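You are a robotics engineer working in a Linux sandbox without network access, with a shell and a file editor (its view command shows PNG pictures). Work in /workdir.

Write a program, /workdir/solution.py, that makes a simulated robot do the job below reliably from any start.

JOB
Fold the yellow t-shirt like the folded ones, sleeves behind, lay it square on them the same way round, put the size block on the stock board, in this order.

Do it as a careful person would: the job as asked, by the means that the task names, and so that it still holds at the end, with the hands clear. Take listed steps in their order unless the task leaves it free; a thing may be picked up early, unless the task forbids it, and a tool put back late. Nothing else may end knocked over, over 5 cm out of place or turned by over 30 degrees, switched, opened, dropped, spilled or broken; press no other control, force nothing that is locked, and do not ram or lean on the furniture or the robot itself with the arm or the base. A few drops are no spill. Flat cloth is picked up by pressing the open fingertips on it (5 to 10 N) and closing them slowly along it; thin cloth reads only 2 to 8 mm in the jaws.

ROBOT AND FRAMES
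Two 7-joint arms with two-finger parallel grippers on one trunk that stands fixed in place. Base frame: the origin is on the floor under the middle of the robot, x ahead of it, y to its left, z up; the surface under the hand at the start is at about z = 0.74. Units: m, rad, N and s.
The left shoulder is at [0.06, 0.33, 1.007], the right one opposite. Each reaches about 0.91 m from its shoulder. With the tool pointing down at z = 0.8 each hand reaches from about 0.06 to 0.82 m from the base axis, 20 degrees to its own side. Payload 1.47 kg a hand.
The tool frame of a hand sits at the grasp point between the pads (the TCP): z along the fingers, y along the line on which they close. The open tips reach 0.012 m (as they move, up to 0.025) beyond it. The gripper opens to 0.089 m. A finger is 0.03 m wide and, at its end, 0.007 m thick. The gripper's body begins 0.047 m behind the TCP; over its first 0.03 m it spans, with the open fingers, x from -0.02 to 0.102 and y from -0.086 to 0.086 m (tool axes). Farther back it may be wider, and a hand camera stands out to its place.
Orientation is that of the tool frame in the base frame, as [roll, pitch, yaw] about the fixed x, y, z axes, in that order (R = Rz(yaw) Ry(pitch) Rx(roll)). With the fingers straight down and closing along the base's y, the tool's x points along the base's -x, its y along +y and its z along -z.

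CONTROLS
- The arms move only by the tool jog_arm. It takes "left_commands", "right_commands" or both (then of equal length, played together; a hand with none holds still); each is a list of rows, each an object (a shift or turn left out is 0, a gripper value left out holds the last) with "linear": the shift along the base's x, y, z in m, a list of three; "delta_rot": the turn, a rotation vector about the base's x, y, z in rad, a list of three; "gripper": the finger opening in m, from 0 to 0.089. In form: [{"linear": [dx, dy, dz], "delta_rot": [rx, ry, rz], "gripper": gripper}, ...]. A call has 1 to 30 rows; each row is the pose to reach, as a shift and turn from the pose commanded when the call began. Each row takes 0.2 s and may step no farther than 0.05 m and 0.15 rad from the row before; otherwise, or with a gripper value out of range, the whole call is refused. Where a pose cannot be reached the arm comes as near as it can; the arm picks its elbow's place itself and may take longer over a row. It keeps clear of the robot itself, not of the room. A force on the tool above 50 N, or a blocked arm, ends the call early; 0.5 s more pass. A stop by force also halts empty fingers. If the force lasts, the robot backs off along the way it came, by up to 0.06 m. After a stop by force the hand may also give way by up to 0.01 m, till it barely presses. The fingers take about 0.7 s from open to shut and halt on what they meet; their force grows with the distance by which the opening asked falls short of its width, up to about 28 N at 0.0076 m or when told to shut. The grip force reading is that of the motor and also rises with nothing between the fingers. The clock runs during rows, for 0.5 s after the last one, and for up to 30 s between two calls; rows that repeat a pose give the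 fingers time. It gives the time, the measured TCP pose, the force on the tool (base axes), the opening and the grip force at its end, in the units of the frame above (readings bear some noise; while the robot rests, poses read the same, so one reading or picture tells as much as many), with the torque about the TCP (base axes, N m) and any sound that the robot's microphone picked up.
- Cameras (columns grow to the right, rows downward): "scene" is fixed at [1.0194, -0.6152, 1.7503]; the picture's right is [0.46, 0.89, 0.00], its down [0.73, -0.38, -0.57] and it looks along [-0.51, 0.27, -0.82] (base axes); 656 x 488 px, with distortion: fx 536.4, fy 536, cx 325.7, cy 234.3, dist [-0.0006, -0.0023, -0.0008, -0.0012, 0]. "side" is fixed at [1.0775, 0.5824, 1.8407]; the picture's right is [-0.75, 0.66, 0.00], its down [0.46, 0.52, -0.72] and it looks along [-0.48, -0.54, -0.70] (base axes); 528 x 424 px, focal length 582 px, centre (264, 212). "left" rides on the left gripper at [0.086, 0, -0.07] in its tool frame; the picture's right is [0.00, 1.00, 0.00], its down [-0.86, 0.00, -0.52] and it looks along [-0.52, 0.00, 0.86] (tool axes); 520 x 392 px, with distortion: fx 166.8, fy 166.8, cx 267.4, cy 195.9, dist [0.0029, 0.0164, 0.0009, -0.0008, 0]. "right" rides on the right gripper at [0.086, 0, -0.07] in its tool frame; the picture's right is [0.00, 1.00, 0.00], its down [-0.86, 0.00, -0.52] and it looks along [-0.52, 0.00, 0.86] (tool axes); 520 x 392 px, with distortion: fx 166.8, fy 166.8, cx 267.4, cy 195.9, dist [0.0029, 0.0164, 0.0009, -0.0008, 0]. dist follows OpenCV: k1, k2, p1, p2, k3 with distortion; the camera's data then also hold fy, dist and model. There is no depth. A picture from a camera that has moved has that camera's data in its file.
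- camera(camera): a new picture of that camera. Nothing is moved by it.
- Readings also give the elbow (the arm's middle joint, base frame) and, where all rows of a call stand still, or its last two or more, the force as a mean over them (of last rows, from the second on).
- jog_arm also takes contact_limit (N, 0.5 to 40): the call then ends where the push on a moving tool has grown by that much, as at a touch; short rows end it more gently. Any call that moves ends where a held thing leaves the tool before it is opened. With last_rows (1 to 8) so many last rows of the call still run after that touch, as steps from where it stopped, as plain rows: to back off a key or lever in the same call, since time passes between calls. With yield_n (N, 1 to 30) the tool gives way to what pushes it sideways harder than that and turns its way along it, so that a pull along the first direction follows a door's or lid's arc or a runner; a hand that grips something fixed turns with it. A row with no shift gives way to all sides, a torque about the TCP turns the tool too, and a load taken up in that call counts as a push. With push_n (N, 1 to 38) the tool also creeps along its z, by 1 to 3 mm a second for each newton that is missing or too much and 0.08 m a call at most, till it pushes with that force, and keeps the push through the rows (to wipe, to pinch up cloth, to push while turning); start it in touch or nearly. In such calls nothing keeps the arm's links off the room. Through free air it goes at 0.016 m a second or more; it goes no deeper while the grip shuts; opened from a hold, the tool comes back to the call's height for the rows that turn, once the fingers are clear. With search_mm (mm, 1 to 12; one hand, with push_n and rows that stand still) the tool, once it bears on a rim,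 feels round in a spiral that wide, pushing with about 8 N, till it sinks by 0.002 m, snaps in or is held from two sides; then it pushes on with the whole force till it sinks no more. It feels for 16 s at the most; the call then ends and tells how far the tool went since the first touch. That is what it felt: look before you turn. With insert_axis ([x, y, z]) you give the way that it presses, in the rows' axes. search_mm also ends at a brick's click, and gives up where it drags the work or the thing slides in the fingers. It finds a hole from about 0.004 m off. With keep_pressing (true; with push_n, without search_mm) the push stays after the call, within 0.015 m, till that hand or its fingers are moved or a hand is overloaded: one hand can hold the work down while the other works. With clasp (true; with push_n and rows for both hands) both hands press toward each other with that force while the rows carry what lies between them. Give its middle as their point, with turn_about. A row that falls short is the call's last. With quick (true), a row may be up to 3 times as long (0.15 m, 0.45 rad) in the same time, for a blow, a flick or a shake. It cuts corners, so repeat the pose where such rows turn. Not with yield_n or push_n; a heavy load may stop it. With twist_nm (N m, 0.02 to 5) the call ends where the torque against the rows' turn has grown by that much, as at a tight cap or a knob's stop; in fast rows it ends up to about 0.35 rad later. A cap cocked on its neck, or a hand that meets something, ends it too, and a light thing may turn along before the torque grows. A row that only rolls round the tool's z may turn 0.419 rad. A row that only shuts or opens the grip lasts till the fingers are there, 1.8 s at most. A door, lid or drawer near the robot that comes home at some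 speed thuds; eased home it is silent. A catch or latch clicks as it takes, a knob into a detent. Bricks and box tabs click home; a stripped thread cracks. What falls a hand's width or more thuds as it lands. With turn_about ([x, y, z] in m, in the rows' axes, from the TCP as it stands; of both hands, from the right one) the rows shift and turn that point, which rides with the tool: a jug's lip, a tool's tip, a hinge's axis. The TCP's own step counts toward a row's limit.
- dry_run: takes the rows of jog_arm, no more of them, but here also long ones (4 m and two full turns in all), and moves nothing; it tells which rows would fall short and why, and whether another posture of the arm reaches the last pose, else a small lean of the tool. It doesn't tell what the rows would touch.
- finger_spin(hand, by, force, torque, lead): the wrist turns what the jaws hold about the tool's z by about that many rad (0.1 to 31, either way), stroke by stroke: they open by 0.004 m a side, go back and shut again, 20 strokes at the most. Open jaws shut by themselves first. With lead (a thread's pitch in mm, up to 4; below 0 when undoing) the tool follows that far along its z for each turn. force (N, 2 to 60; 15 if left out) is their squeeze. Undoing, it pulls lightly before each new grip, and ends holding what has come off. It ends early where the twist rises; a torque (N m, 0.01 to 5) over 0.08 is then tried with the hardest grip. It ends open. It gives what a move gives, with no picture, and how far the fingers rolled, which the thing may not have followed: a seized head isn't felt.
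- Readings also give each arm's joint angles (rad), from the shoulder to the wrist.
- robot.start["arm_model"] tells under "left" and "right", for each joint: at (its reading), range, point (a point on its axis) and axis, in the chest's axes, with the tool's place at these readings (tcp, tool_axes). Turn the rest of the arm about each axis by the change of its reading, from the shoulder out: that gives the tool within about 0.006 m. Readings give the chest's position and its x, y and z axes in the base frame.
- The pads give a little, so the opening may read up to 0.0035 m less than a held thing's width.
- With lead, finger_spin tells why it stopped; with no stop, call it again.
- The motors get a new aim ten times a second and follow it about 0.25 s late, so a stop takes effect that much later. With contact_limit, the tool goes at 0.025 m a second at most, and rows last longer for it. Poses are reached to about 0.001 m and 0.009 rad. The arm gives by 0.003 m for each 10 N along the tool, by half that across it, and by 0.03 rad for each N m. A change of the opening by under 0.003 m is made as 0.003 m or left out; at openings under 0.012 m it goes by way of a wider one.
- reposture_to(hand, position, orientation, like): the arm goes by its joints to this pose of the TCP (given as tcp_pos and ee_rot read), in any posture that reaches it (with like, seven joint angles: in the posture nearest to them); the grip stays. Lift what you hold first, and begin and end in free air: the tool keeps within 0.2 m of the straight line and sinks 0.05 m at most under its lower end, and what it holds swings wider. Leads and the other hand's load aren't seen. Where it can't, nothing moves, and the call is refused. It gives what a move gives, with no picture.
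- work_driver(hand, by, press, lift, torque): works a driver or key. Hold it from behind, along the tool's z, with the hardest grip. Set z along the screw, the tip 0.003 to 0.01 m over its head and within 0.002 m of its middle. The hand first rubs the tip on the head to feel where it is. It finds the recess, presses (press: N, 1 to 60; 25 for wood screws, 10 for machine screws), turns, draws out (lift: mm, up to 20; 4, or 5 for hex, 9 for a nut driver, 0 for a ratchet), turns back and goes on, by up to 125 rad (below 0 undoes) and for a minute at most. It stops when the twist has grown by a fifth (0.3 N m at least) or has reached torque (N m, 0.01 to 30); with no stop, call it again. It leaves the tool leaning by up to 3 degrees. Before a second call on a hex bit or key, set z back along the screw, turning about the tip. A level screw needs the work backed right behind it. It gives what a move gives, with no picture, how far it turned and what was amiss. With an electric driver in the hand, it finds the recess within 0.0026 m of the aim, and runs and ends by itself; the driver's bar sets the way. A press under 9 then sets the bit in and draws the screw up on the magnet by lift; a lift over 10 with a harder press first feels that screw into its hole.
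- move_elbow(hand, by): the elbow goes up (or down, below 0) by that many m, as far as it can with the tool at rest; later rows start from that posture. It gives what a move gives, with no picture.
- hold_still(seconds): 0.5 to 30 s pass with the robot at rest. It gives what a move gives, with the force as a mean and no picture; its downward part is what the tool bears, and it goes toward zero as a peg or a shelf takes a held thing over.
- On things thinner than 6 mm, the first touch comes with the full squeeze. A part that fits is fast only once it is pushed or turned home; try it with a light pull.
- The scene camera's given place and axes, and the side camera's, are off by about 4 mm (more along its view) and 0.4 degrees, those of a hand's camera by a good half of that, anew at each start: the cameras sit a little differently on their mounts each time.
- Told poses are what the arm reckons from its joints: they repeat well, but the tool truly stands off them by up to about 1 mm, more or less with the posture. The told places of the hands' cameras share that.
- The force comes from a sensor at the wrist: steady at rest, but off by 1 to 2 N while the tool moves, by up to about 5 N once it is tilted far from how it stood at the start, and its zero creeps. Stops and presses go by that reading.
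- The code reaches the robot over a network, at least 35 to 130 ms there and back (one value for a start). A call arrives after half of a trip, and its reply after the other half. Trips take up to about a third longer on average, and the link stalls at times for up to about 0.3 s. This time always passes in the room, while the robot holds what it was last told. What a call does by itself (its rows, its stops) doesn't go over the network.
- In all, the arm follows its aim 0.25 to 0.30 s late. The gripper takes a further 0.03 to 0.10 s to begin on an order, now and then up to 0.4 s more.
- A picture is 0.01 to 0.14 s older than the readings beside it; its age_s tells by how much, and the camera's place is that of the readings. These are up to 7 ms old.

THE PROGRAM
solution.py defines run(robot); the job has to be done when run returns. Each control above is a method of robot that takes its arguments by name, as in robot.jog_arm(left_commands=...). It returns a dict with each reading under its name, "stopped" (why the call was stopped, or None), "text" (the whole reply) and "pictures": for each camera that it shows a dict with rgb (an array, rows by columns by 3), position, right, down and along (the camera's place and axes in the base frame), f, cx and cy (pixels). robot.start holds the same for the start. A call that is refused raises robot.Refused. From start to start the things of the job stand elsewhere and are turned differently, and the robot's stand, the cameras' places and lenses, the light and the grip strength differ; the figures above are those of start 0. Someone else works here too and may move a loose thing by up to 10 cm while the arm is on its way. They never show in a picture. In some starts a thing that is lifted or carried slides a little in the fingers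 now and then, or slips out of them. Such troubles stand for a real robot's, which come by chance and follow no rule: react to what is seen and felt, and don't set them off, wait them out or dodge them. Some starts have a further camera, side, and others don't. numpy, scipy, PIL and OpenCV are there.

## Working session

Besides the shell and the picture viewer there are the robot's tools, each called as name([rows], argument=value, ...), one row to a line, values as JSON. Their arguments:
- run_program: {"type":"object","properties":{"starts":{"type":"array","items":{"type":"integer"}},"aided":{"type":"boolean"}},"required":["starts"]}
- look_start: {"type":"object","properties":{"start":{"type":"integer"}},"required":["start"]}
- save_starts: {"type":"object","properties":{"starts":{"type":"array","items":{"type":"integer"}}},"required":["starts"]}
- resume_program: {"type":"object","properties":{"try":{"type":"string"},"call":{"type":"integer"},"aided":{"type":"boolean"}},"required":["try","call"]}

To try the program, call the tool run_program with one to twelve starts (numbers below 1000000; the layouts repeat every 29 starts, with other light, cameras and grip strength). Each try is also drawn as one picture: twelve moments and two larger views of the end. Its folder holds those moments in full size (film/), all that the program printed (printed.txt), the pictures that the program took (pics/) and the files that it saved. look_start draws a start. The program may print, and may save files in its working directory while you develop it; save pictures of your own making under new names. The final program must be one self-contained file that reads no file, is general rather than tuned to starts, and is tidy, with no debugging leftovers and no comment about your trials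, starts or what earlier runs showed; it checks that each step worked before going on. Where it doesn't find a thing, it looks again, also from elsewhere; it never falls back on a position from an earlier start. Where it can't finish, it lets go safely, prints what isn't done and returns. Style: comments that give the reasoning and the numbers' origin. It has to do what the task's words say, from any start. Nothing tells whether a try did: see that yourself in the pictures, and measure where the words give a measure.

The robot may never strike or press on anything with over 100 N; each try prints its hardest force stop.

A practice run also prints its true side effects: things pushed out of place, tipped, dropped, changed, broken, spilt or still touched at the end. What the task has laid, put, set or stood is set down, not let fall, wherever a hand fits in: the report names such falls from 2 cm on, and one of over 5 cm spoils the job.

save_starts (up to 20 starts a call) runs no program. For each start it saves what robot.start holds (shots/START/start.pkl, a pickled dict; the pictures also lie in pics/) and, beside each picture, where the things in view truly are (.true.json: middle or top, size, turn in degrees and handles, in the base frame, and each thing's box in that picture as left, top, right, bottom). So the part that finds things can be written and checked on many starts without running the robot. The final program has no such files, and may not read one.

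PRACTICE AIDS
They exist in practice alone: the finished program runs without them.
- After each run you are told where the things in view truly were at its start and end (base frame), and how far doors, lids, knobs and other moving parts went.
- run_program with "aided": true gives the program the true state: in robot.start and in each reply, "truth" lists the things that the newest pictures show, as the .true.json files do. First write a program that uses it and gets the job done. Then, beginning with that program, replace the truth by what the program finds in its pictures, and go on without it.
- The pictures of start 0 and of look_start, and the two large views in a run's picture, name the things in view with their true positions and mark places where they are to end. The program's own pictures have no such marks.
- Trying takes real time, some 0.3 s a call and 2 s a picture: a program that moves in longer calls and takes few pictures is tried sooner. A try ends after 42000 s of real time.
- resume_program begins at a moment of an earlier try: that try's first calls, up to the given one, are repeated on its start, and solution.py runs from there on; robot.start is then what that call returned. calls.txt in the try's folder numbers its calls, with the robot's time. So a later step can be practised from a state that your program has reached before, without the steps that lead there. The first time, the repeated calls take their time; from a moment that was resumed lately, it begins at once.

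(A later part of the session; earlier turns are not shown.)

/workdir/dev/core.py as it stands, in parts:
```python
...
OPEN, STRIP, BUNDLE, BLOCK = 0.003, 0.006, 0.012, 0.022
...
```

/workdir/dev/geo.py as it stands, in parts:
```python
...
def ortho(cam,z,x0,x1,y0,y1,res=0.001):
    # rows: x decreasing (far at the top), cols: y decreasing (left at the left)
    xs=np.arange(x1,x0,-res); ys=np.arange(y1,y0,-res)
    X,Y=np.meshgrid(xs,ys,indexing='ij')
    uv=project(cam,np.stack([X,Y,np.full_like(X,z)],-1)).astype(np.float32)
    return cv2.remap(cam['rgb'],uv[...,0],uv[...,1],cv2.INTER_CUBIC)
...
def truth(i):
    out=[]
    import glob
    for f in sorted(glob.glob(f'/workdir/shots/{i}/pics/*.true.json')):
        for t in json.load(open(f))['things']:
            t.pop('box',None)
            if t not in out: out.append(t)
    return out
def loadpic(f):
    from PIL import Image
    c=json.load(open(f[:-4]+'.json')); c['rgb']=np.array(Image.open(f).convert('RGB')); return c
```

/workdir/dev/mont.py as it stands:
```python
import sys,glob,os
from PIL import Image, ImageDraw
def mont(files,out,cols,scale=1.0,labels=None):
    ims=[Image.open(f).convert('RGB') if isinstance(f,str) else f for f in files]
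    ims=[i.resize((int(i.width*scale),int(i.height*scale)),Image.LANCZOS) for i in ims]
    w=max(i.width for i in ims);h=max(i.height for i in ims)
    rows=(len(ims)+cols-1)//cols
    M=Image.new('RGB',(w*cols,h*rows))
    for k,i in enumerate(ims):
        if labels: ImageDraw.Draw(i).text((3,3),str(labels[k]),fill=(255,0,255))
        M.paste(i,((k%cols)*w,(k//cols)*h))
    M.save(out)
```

```bash
cd /workdir; for s in 68 44 84 46 63 30 35 54 45 57 41 29; do echo "== $(head -1 runs/011_start$s/log.txt | cut -d' ' -f3-)"; grep -h "touched\|] pile\|BUNDLE\|ON PILE\|] off\|SEARCH\|ASTRAY\|Trace" runs/011_start$s/log.txt | python3 -c "
import sys,re,numpy as np
for l in sys.stdin:
    l=l.split('] ',1)[1].strip()
    if l.startswith('touched'): l=l.split(' l ')[0]+' '+l.split()[-4]+l.split()[-3]+l.split()[-2]
    if l.startswith(('BUNDLE','ON')):
        a=np.array(eval(l.split()[-1]))*1000; l=' '.join(l.split()[:-1])+' %d/%d'%(a[:4].mean(),a[-4:].mean())
    print(l[:150],end=' | ')
print()"; grep -h "TRUTH" runs/011_start$s/log.txt | python3 -c "
import sys
for l in sys.stdin:
    d=eval(l[l.index('{'):]); print(d['centre'],d['top_z'],end=' | ')
print()"; done
```

```text
== 68 10 {'wipe': (0.004, 0.0), 'extra': 'wipe', 'depth': 0.014}
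touched 0.0461 F[0,0,0] | pile F(0.557,-0.802,8.0) 0.223 0.182 | pile F(0.558,-0.802,8.0) 0.223 0.182 | BUNDLE F(0.538,-0.255,-0.7) 0.225 186/186 | ON PILE [0.003,-0.006] -3.365 0.223 188/190 | off 0.012 3107 2768 0.010 | ON PILE [0.005,-0.008] -3.998 0.214 189/195 | off 0.017 1940 2768 0.026 | 
[0.527, -0.253, 0.753] 0.779 | [0.553, -0.809, 0.799] 0.823 | [0.554, -0.815, 0.799] 0.834 | [0.554, -0.815, 0.799] 0.834 | 
== 44 15 {'wipe': (0.002, 0.032), 'extra': 'wipe', 'depth': 0.014}
touched 0.0453 F[0,0,0] | pile F(0.560,-0.780,6.1) 0.224 0.182 | pile F(0.559,-0.780,6.0) 0.225 0.182 | BUNDLE F(0.556,-0.284,9.7) 0.221 176/170 | ON PILE [0.003,-0.009] -1.791 0.216 185/191 | off 0.015 2629 2777 0.034 | ON PILE [0.001,-0.014] -5.239 0.211 187/202 | off 0.028 2500 2777 0.051 | 
[0.544, -0.286, 0.755] 0.779 | [0.552, -0.792, 0.801] 0.834 | [0.553, -0.797, 0.801] 0.847 | [0.553, -0.797, 0.801] 0.847 | 
== 84 26 {'wipe': (0.007, 0.032), 'extra': 'wipe', 'depth': 0.014}
touched 0.0468 F[0,0,0] | pile F(0.615,-0.761,1.6) 0.223 0.182 | pile F(0.615,-0.761,1.5) 0.223 0.182 | BUNDLE F(0.536,-0.273,-1.8) 0.231 187/179 | ON PILE [0.002,-0.009] 0.881 0.220 185/193 | off 0.015 2941 2872 0.024 | ON PILE [0.005,-0.016] -0.948 0.217 191/208 | off 0.030 2172 2872 0.056 | 
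[0.525, -0.275, 0.752] 0.781 | [0.606, -0.773, 0.799] 0.832 | [0.609, -0.784, 0.801] 0.851 | [0.609, -0.784, 0.801] 0.851 | 
== 46 17 {'wipe': (0.004, 0.0), 'extra': 'pat', 'depth': 0.014}
touched 0.0456 F[0,0,0] | pile F(0.615,-0.713,1.4) 0.224 0.184 | pile F(0.615,-0.713,1.3) 0.225 0.183 | BUNDLE F(0.534,-0.211,0.0) 0.222 184/183 | ON PILE [0.0,-0.002] 2.820 0.227 190/200 | off 0.008 3179 2889 0.018 | ON PILE [-0.0,-0.002] 2.531 0.223 190/200 | off 0.009 3090 2889 0.018 | 
[0.525, -0.216, 0.753] 0.779 | [0.605, -0.721, 0.8] 0.827 | [0.605, -0.721, 0.798] 0.817 | [0.605, -0.721, 0.798] 0.817 | 
== 63 5 {'wipe': (0.002, 0.032), 'extra': 'pat', 'depth': 0.014}
touched 0.0467 F[0,0,0] | pile F(0.665,-0.687,7.5) 0.222 0.182 | pile F(0.665,-0.687,7.5) 0.222 0.181 | BUNDLE F(0.548,-0.170,0.2) 0.218 187/185 | ON PILE [0.007,-0.016] -1.799 0.222 191/205 | off 0.029 2469 2749 0.030 | ON PILE [0.007,-0.016] -1.766 0.221 191/203 | off 0.028 2489 2749 0.028 | 
[0.539, -0.172, 0.752] 0.776 | [0.663, -0.705, 0.798] 0.824 | [0.663, -0.705, 0.798] 0.823 | [0.663, -0.705, 0.798] 0.823 | 
== 30 1 {'wipe': (0.007, 0.032), 'extra': 'pat', 'depth': 0.014}
ASTRAY right [0.67,-0.643,0.874] [0.46,-0.404,1.021] ['right hand out of reach, approached as far as the arm can: row 4 (row 4: joint 7 at its end (1  | ASTRAY left [0.36,0.073,0.952] [0.36,0.038,0.942] ['right hand out of reach, approached as far as the arm can: row 1 (row 1: joint 7 at its end (1 is  | ASTRAY right [0.46,-0.474,1.041] [0.46,-0.404,1.021] ['right hand out of reach, approached as far as the arm can: row 1 (row 1: joint 7 at its end (1  | touched 0.0453 F[0,0,1] | pile F(0.659,-0.644,13.7) 0.221 0.181 | pile F(0.658,-0.644,13.6) 0.222 0.181 | BUNDLE F(0.574,-0.140,4.6) 0.223 183/174 | ON PILE [-0.001,-0.009] -2.323 0.225 190/195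 | off 0.018 2880 2753 0.019 | ON PILE [-0.001,-0.009] -2.498 0.226 189/195 | off 0.017 2748 2753 0.018 | 
[0.561, -0.141, 0.753] 0.78 | [0.651, -0.655, 0.799] 0.824 | [0.651, -0.655, 0.798] 0.822 | [0.651, -0.655, 0.798] 0.822 | 
== 35 6 {'wipe': (0.004, 0.0), 'extra': 'wipe', 'depth': 0.018}
touched 0.0459 F[0,0,0] | pile F(0.662,-0.633,14.5) 0.224 0.183 | pile F(0.662,-0.633,14.5) 0.225 0.183 | BUNDLE F(0.556,-0.126,2.6) 0.221 191/191 | ON PILE [-0.001,-0.005] 5.174 0.225 192/198 | off 0.019 3069 2802 0.018 | ON PILE [0.003,-0.014] 3.475 0.214 198/215 | off 0.027 1644 2802 0.054 | 
[0.546, -0.13, 0.753] 0.778 | [0.654, -0.647, 0.799] 0.828 | [0.659, -0.661, 0.799] 0.841 | [0.659, -0.661, 0.799] 0.841 | 
== 54 25 {'wipe': (0.002, 0.032), 'extra': 'wipe', 'depth': 0.018}
touched 0.0461 F[0,0,0] | pile F(0.665,-0.563,1.3) 0.222 0.181 | ASTRAY left [0.657,-0.035,0.797] [0.652,-0.036,0.787] [] | pile F(0.664,-0.563,1.2) 0.221 0.181 | BUNDLE F(0.570,-0.072,1.2) 0.220 182/178 | ON PILE [0.004,-0.011] 1.300 0.220 189/200 | off 0.020 2635 2568 0.034 | ON PILE [0.004,-0.012] 1.252 0.221 190/202 | off 0.021 2500 2568 0.036 | 
[0.561, -0.072, 0.753] 0.776 | [0.658, -0.577, 0.799] 0.83 | [0.658, -0.578, 0.799] 0.831 | [0.658, -0.578, 0.799] 0.831 | 
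== 45 16 {'wipe': (0.007, 0.032), 'extra': 'wipe', 'depth': 0.018}
touched 0.0457 F[0,0,0] | pile F(0.614,-0.700,16.2) 0.223 0.183 | ASTRAY left [0.602,-0.131,0.797] [0.597,-0.129,0.786] [] | pile F(0.614,-0.699,16.2) 0.223 0.182 | BUNDLE F(0.529,-0.152,-0.9) 0.205 191/182 | ON PILE [0.007,-0.016] 0.469 0.221 194/200 | off 0.025 3052 2850 0.032 | ON PILE [0.006,-0.018] -1.258 0.221 194/208 | off 0.032 1647 2850 0.058 | 
[0.524, -0.156, 0.752] 0.789 | [0.615, -0.716, 0.798] 0.819 | [0.618, -0.724, 0.799] 0.843 | [0.618, -0.724, 0.799] 0.843 | 
== 57 28 {'wipe': (0.004, 0.0), 'extra': 'pat', 'depth': 0.018}
touched 0.0463 F[0,0,0] | pile F(0.611,-0.697,12.3) 0.223 0.182 | ASTRAY left [0.607,-0.14,0.797] [0.603,-0.138,0.786] [] | pile F(0.610,-0.698,12.2) 0.223 0.182 | BUNDLE F(0.525,-0.153,1.0) 0.218 185/181 | ON PILE [-0.0,-0.007] 3.604 0.223 188/185 | off 0.016 3058 2647 0.013 | ON PILE [-0.0,-0.006] 3.261 0.224 188/186 | off 0.016 2992 2647 0.012 | 
[0.519, -0.154, 0.753] 0.786 | [0.604, -0.706, 0.799] 0.832 | [0.604, -0.706, 0.798] 0.824 | [0.604, -0.706, 0.798] 0.824 | 
== 41 12 {'wipe': (0.002, 0.032), 'extra': 'pat', 'depth': 0.018}
touched 0.0456 F[0,0,1] | pile F(0.666,-0.662,1.2) 0.222 0.180 | pile F(0.666,-0.662,1.2) 0.222 0.180 | BUNDLE F(0.551,-0.174,0.2) 0.222 185/183 | ON PILE [0.003,-0.013] 0.242 0.220 190/199 | off 0.022 2864 2688 0.027 | ON PILE [0.003,-0.013] 0.220 0.220 190/199 | off 0.022 2781 2688 0.026 | 
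[0.54, -0.178, 0.752] 0.772 | [0.657, -0.679, 0.798] 0.822 | [0.657, -0.678, 0.797] 0.821 | [0.657, -0.678, 0.797] 0.821 | 
== 29 0 {'wipe': (0.007, 0.032), 'extra': 'pat', 'depth': 0.018}
touched 0.0466 F[0,0,0] | pile F(0.612,-0.689,-5.5) 0.224 0.182 | pile F(0.612,-0.689,-5.3) 0.224 0.183 | BUNDLE F(0.528,-0.168,-1.5) 0.223 186/181 | ON PILE [-0.002,-0.007] 1.582 0.219 186/191 | off 0.011 2663 2585 0.021 | ON PILE [-0.002,-0.007] 1.699 0.220 185/191 | off 0.011 2676 2585 0.021 | 
[0.514, -0.169, 0.753] 0.779 | [0.599, -0.696, 0.8] 0.825 | [0.599, -0.696, 0.799] 0.825 | [0.599, -0.696, 0.799] 0.825 | 
```

```bash
cd /workdir; cat > dev/onpile.py <<'E'
"""onpile.py RUN start...: hand-camera pictures over the pile after the lay-down (K=-1 last, -2 the one before; BUNDLE=1) -> dev/m2.png"""
import sys,glob,os,re; sys.path.insert(0,'/workdir/dev')
from mont import mont
from geo import *
from PIL import Image
run=sys.argv[1]; ims=[];labs=[]
for K in eval(os.environ.get('K','-1')+','):
  for st in sys.argv[2:]:
    d=f'/workdir/runs/{run}_start{st}'; C=[(f,loadpic(f)) for f in sorted(glob.glob(f'{d}/pics/*_right.png'))[1:]]
    b=[t for t in truth(int(st)%29) if t['name']=='stock board'][0]; a=np.radians(b['yaw']+90); U=np.array([np.cos(a),np.sin(a)]); W=np.array([-U[1],U[0]])
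    pc=np.array(b.get('top',b.get('centre'))[:2])+0.036*U+0.002*W
    over=[(f,c) for f,c in C if np.linalg.norm(np.array(c['position'][:2])-pc)<0.045 and c['position'][2]>1.09]
    bund=[(f,c) for f,c in C if abs(c['position'][2]-1.04)<0.006 and c['position'][1]>pc[1]+0.2]
    res=float(os.environ.get('RES',0.001))
    for f,c in (bund[-1:] if os.environ.get('BUNDLE') else over[K:][:1]):
        x,y=c['position'][:2] if os.environ.get('BUNDLE') else pc
        if os.environ.get('BUNDLE'): im=ortho(c,0.755,x-0.15,x+0.15,y-0.13,y+0.13,res)
        else:
            B=(x-0.16,x+0.15,y-0.15,y+0.13); im=ortho(c,0.797,*B,res).copy()
            for su in(-1,1):
                for sv in(-1,1):
                    p=pc+su*0.1145*U+sv*0.0945*W; cv2.circle(im,(int((B[3]-p[1])/res),int((B[1]-p[0])/res)),2,(0,0,255),-1)
        ims.append(Image.fromarray(im)); labs.append(f'{st}/{os.path.basename(f)[:3]}')
mont(ims,'/workdir/dev/m2.png',6,labels=labs)
E
K=-2,-1 RES=0.0011 python3 dev/onpile.py 011 68 44 84 46 63 30 35 54 45 57 41 29
```

```text
(no output)
```

View /workdir/dev/m2.png

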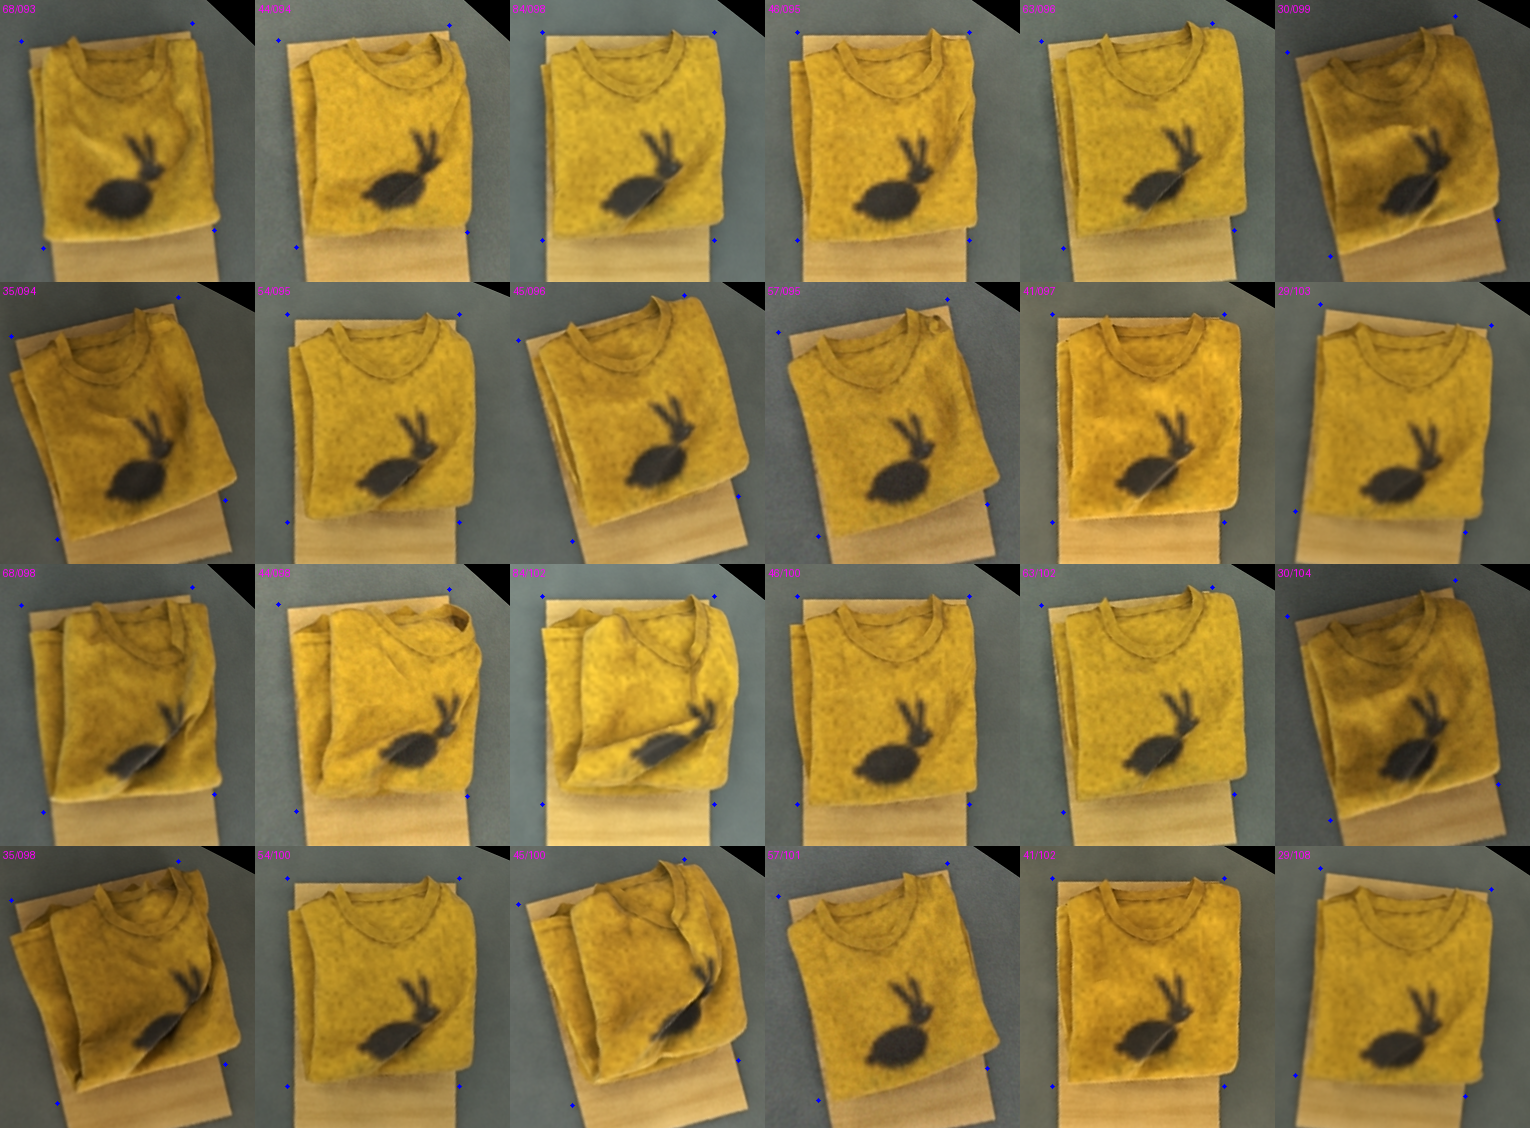

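```bash
cd /workdir; BUNDLE=1 RES=0.0009 python3 dev/onpile.py 011 68 44 84 46 63 30 35 54 45 57 41 29; for s in 68 44 84 46 63 30 35 54 45 57 41 29; do echo "== $s"; grep -h "stroke\|   match\|near crease\|] folded F\|shoulders\|] hem\|pinched" runs/011_start$s/log.txt | python3 -c "
import sys,re,numpy as np
L=[l.split('] ',1)[1].strip() for l in sys.stdin]; out=[]
for i,l in enumerate(L):
    if l.startswith('stroke'): out.append(l.split()[1]+l.split()[2]+' '+' '.join(L[i+1].split()[1::2]))
    if l.startswith('near'): a=np.array(eval(l.split()[-1]))*1000; out.append('near %d/%d'%(a[:4].mean(),a[-4:].mean()))
    if l.startswith('folded'): a=np.array(eval(l.split()[-1]))*1000; out.append('%s %s %d/%d'%(l.split()[2].split(',')[-1][:-1],l.split()[3],a[:4].mean(),a[-4:].mean()))
    if l.startswith('pinched'): out.append('w'+','.join('%.1f'%(float(x)*1000) for x in re.findall(r'w(0\.\d+)',l) if float(x)<0.015))
print(' | '.join(out))"; done
```

```text
== 68
-1[240.0,50.0] F(0.573,-0.387,-39.6) [0.001,0.002,0.004] | -1[195.0,45.0] F(0.573,-0.386,-89.5) [0.001,0.003,0.004] | w4.0,2.4 | near 93/92 | w3.2,2.4 | -88.8 0.458 184/181 | 226.5 0.452 187/183 | 179.9 0.446 189/181 | w6.4,7.7 | 179.4 0.224 188/192 | w6.7
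== 44
-1[240.0,60.0] F(0.575,-0.393,-38.8) [0.001,0.004,0.007] | -1[195.0,45.0] F(0.579,-0.391,-88.6) [0.002,0.01,0.013] | w3.2,2.3 | near 106/109 | w3.2,3.2 | -89.3 0.443 185/178 | 233.5 0.442 183/176 | 187.5 0.420 183/181 | w7.1,7.6 | 189.5 0.229 170/169 | w7.6
== 84
1[265.0,45.0] F(0.620,-0.405,226.3) [0.002,0.005,0.009] | 1[225.0,35.0] F(0.619,-0.399,268.7) [0.002,0.01,0.012] | w2.9,2.9 | near 99/99 | w2.9,2.5 | 269.9 0.440 184/188 | 230.5 0.441 180/180 | 179.5 0.434 184/184 | w4.3,7.2 | 179.7 0.230 180/187 | w9.7
== 46
1[240.0,45.0] F(0.625,-0.339,227.4) [0.001,0.006,0.009] | 1[225.0,45.0] F(0.621,-0.341,269.5) [0.002,0.004,0.007] | w2.4,2.9 | near 108/106 | w3.6,2.4 | 270.2 0.449 187/188 | 226.4 0.444 187/186 | 179.8 0.442 186/179 | w5.6,6.7 | 179.3 0.221 180/180 | w7.9
== 63
-1[225.0,45.0] F(0.699,-0.287,314.7) [0.001,0.003,0.007] | -1[185.0,45.0] F(0.696,-0.286,272.2) [0.002,0.005,0.01] | w4.4,3.6 | near 95/99 | w4.4,2.4 | 272.3 0.442 188/191 | 227.2 0.439 187/186 | 180.3 0.430 187/183 | w7.6,5.6 | 180.0 0.222 185/184 | w10.0
== 30
1[235.0,45.0] F(0.675,-0.243,229.0) [0.001,0.004,0.007] | 1[225.0,45.0] F(0.672,-0.245,269.4) [0.002,0.004,0.006] | w3.6,2.8 | near 94/99 | w4.1,2.4 | 270.3 0.444 182/186 | 231.1 0.437 177/183 | 184.2 0.422 180/183 | w8.0,5.6 | 184.7 0.219 172/178 | w6.9
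== 35
-1[225.0,45.0] F(0.679,-0.261,-42.2) [0.002,0.004,0.006] | -1[200.0,45.0] F(0.677,-0.263,-88.3) [0.002,0.004,0.008] | w2.2,4.1 | near 104/100 | w4.1,2.2 | -87.2 0.444 189/187 | 227.7 0.444 189/183 | 180.2 0.434 190/186 | w7.8,7.8 | 182.7 0.225 192/188 | w10.0
== 54
1[230.0,45.0] F(0.685,-0.184,226.5) [0.002,0.006,0.011] | 1[225.0,45.0] F(0.681,-0.186,269.2) [0.002,0.009,0.015] | w4.0,2.9 | near 102/107 | w4.5,2.4 | 270.5 0.442 185/189 | 232.7 0.436 177/182 | 182.2 0.424 180/182 | w6.1,7.2 | 180.9 0.237 180/177 | w6.7
== 45
1[235.0,45.0] F(0.641,-0.277,222.8) [0.002,0.009,0.011] | 1[225.0,45.0] F(0.636,-0.279,269.1) [0.002,0.007,0.011] | w3.7,2.8 | near 100/103 | w4.0,2.5 | 270.3 0.438 192/194 | 227.4 0.438 186/187 | 180.0 0.434 188/186 | w7.7,5.6 | 179.8 0.214 183/189 | w9.6
== 57
1[230.0,45.0] F(0.638,-0.291,226.6) [0.001,0.006,0.01] | 1[225.0,45.0] F(0.634,-0.295,269.6) [0.001,0.006,0.008] | w3.2,2.9 | near 93/102 | w4.0,2.9 | 269.6 0.444 179/186 | 227.6 0.439 183/184 | 180.5 0.432 186/181 | w7.6,7.6 | 180.7 0.212 183/184 | w9.7
== 41
1[255.0,45.0] F(0.666,-0.308,226.7) [0.002,0.013,0.07] | 1[225.0,45.0] F(0.663,-0.310,268.7) [0.002,0.009,0.011] | w3.0,3.0 | near 102/104 | w3.0,2.3 | 270.8 0.450 187/189 | 226.2 0.444 192/195 | 180.6 0.432 193/192 | w6.8,6.5 | 177.8 0.227 188/204 | w9.5
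== 29
-1[225.0,45.0] F(0.635,-0.286,-44.4) [0.001,0.004,0.005] | -1[205.0,45.0] F(0.617,-0.282,-82.7) [0.003,0.013,0.019] | -1[205.0,45.0] F(0.632,-0.279,-88.5) [0.003,0.017,0.018] | w3.6,2.9 | near 90/100 | w7.6,2.9 | -88.3 0.443 181/185 | 228.0 0.440 181/180 | 180.4 0.438 184/180 | w8.6,7.2 | 178.7 0.218 180/181 | w10.1
```

View /workdir/dev/m2.png

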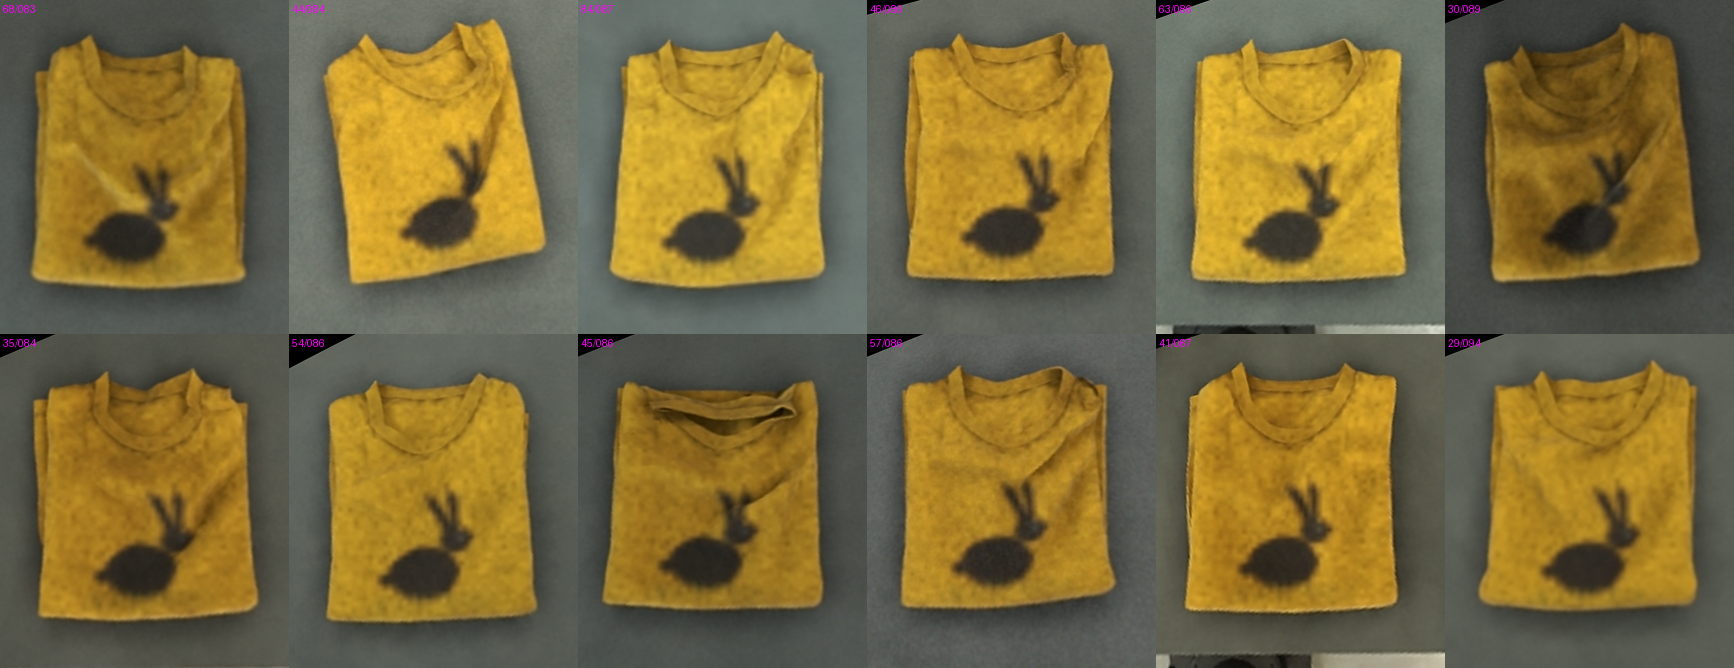

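```bash
cd /workdir; BUNDLE=1 RES=0.0011 python3 dev/onpile.py 009 42 32 36 48 40 47 55 39 31 34 49 50; cp dev/m2.png dev/m0.png; cat > dev/strips.py <<'E'
"""strips.py RUN tag[,tag] start...: scene top views at the pictures that precede log lines (tag:n = n-th line with tag) -> dev/m2.png"""
import sys,glob,os,re; sys.path.insert(0,'/workdir/dev')
from mont import mont
from geo import *
from PIL import Image
run=sys.argv[1]; ims=[];labs=[]; res=float(os.environ.get('RES',0.0015))
for k in eval(sys.argv[2]+','):
  for st in sys.argv[3:]:
    d=f'/workdir/runs/{run}_start{st}'; L=[l for l in open(d+'/log.txt') if '] folded F' in l]; l=L[k]; n=int(l[1:].split()[0])
    calls=[c for c in open(d+'/calls.txt').read().split('\n')[:n] if 'camera' in c]
    fs=sorted(glob.glob(d+'/pics/*.png')); fs=[f for f in fs if not os.path.basename(f).startswith('000')]; f=fs[len(calls)-1]
    x,y,a=eval(l.split()[4][1:]); c=loadpic(f); im=Image.fromarray(ortho(c,0.747,x-0.3,x+0.3,y-0.3,y+0.3,res)).rotate(-a,Image.BICUBIC); w=im.width
    ims.append(im.crop((int(w/2-0.115/res),int(w/2-0.24/res),int(w/2+0.115/res),int(w/2+0.24/res)))); labs.append(f'{st} {k}')
mont(ims,'/workdir/dev/m2.png',12,labels=labs)
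E
python3 dev/strips.py 011 0,2 68 44 84 46 63 30 35 54 45 57 41 29; python3 -c "
from PIL import Image
a,b=Image.open('dev/m0.png'),Image.open('dev/m2.png'); c=Image.new('RGB',(max(a.width,b.width),a.height+b.height)); c.paste(a,(0,0)); c.paste(b,(0,a.height)); c.save('dev/m2.png'); print(c.size)"
```

```text
(1848, 1186)
```

View /workdir/dev/m2.png

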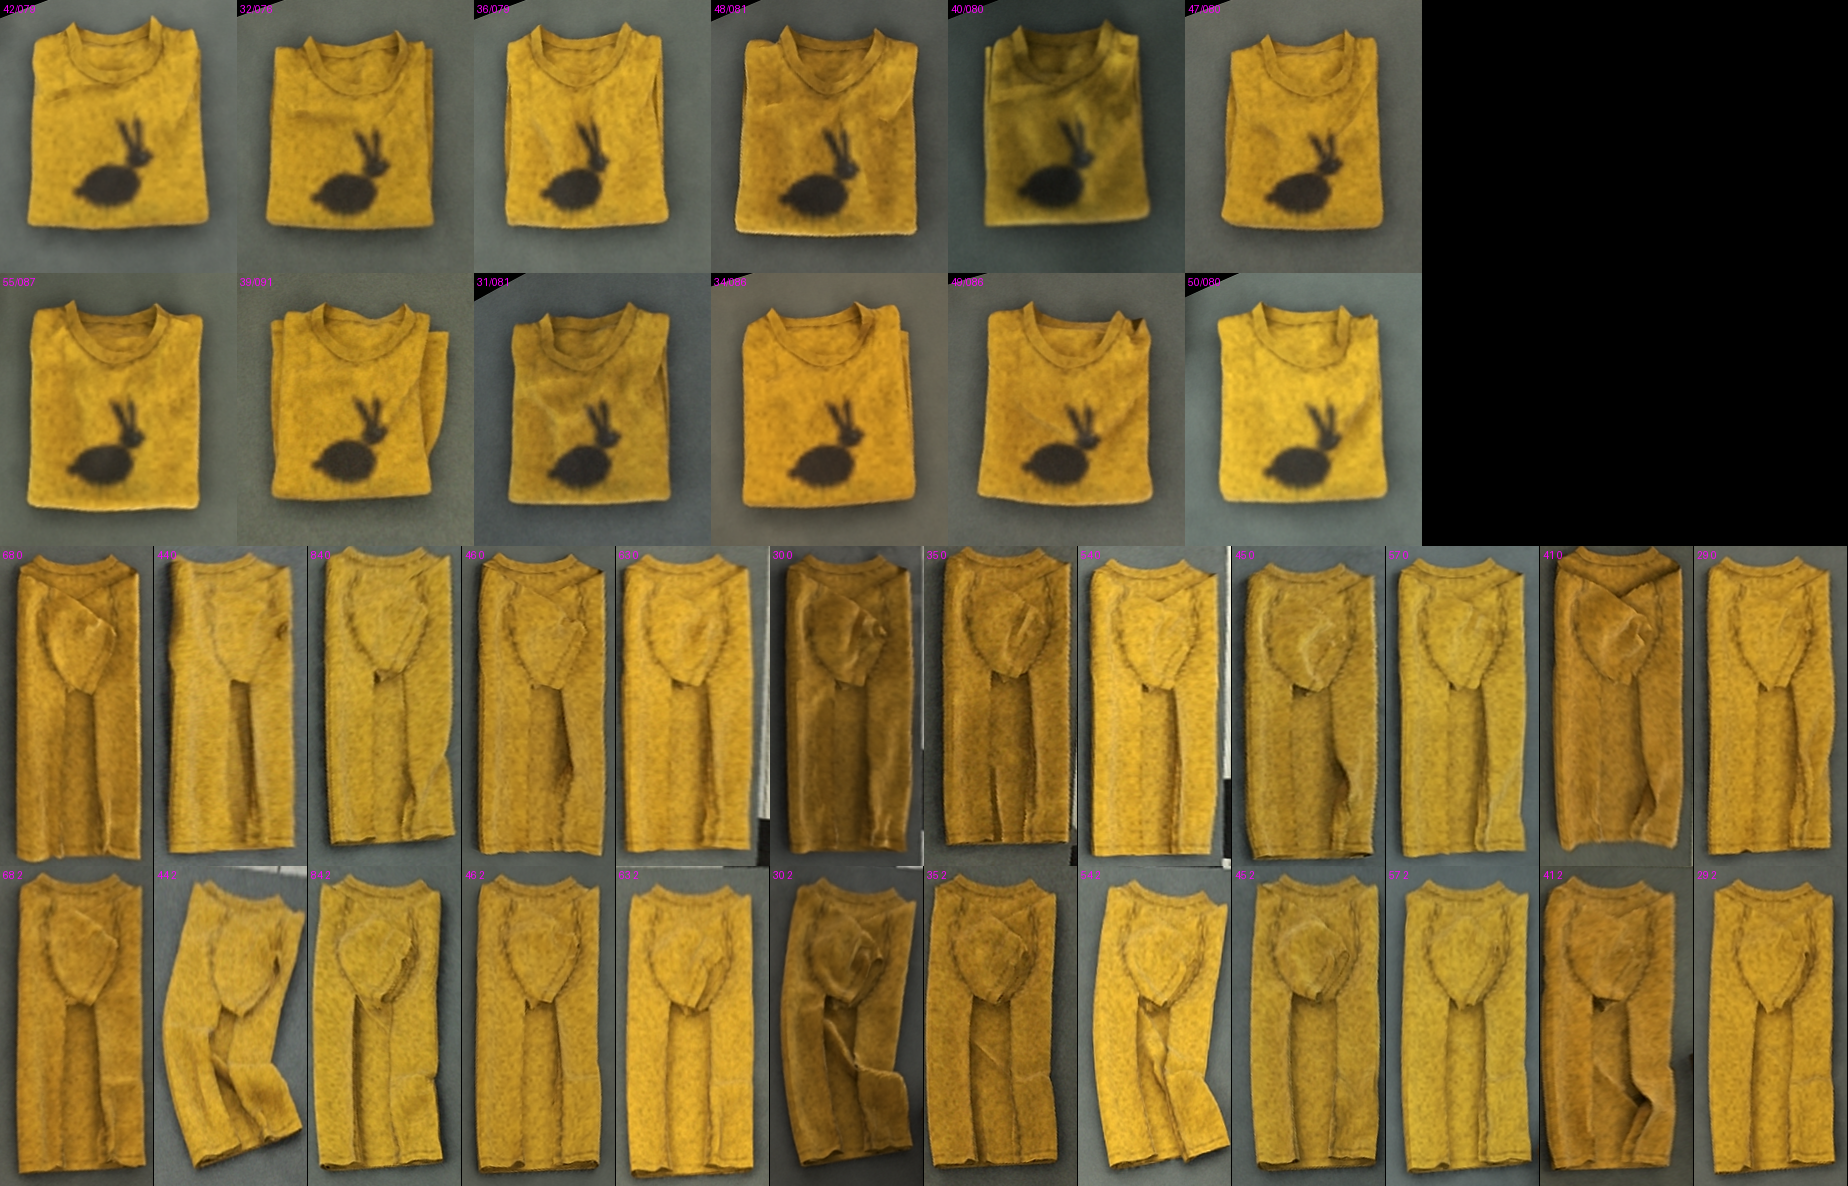

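```bash
cd /workdir; cat > dev/hmap.py <<'E'
"""hmap.py RUN start...: height of the finished stack over the pile's top by plane sweep of the last view over the pile and the next one -> dev/m2.png"""
import sys,glob,os; sys.path.insert(0,'/workdir/dev')
from mont import mont
from geo import *
from PIL import Image
ims=[];labs=[]
for a in sys.argv[1:]:
    run,st=a.split(':'); d=f'/workdir/runs/{run}_start{st}'; C=[loadpic(f) for f in sorted(glob.glob(f'{d}/pics/*_right.png'))[1:]]
    b=[t for t in truth(int(st)%29) if t['name']=='stock board'][0]; an=np.radians(b['yaw']+90); pc=np.array(b.get('top',b.get('centre'))[:2])+0.036*np.array([np.cos(an),np.sin(an)])
    k=[i for i,c in enumerate(C) if np.linalg.norm(np.array(c['position'][:2])-pc)<0.045 and c['position'][2]>1.09][-1]
    views=[C[k],C[k+1]]+([C[-1]] if np.linalg.norm(np.array(C[-1]['position'][:2])-pc)<0.25 else [])
    B=(pc[0]-0.13,pc[0]+0.13,pc[1]-0.125,pc[1]+0.115); Z=np.arange(0.785,0.85,0.002); S=[]
    for z in Z:
        G=[]
        for c in views:
            g=np.log(ortho(c,z,*B,0.001).astype(np.float32)[...,:2].sum(2)+5); g=cv2.GaussianBlur(g,(0,0),1)-cv2.GaussianBlur(g,(0,0),4); G.append(g/np.sqrt(cv2.GaussianBlur(g*g,(0,0),5)+1e-6))
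        S.append(sum(cv2.GaussianBlur(G[i]*G[j],(0,0),7) for i in range(len(G)) for j in range(i)))
    H=cv2.medianBlur((Z[np.argmax(S,0)]-0.787).astype(np.float32),5)
    col=cv2.applyColorMap(np.clip(H/0.05*255,0,255).astype(np.uint8),cv2.COLORMAP_JET)[...,::-1]
    inner=H[35:225,45:195]; ims+=[Image.fromarray(ortho(C[k],0.81,*B,0.001)),Image.fromarray(col.copy())]; labs+=[a,'%d/%d/%d mm'%tuple(np.percentile(inner,[5,50,95])*1000)]
mont(ims,'/workdir/dev/m2.png',8,labels=labs)
E
python3 dev/hmap.py 009:42 009:32 009:36 009:48 009:31 009:34 011:46 011:57 011:63 011:41 011:29 011:30
```

```text
(no output)
```

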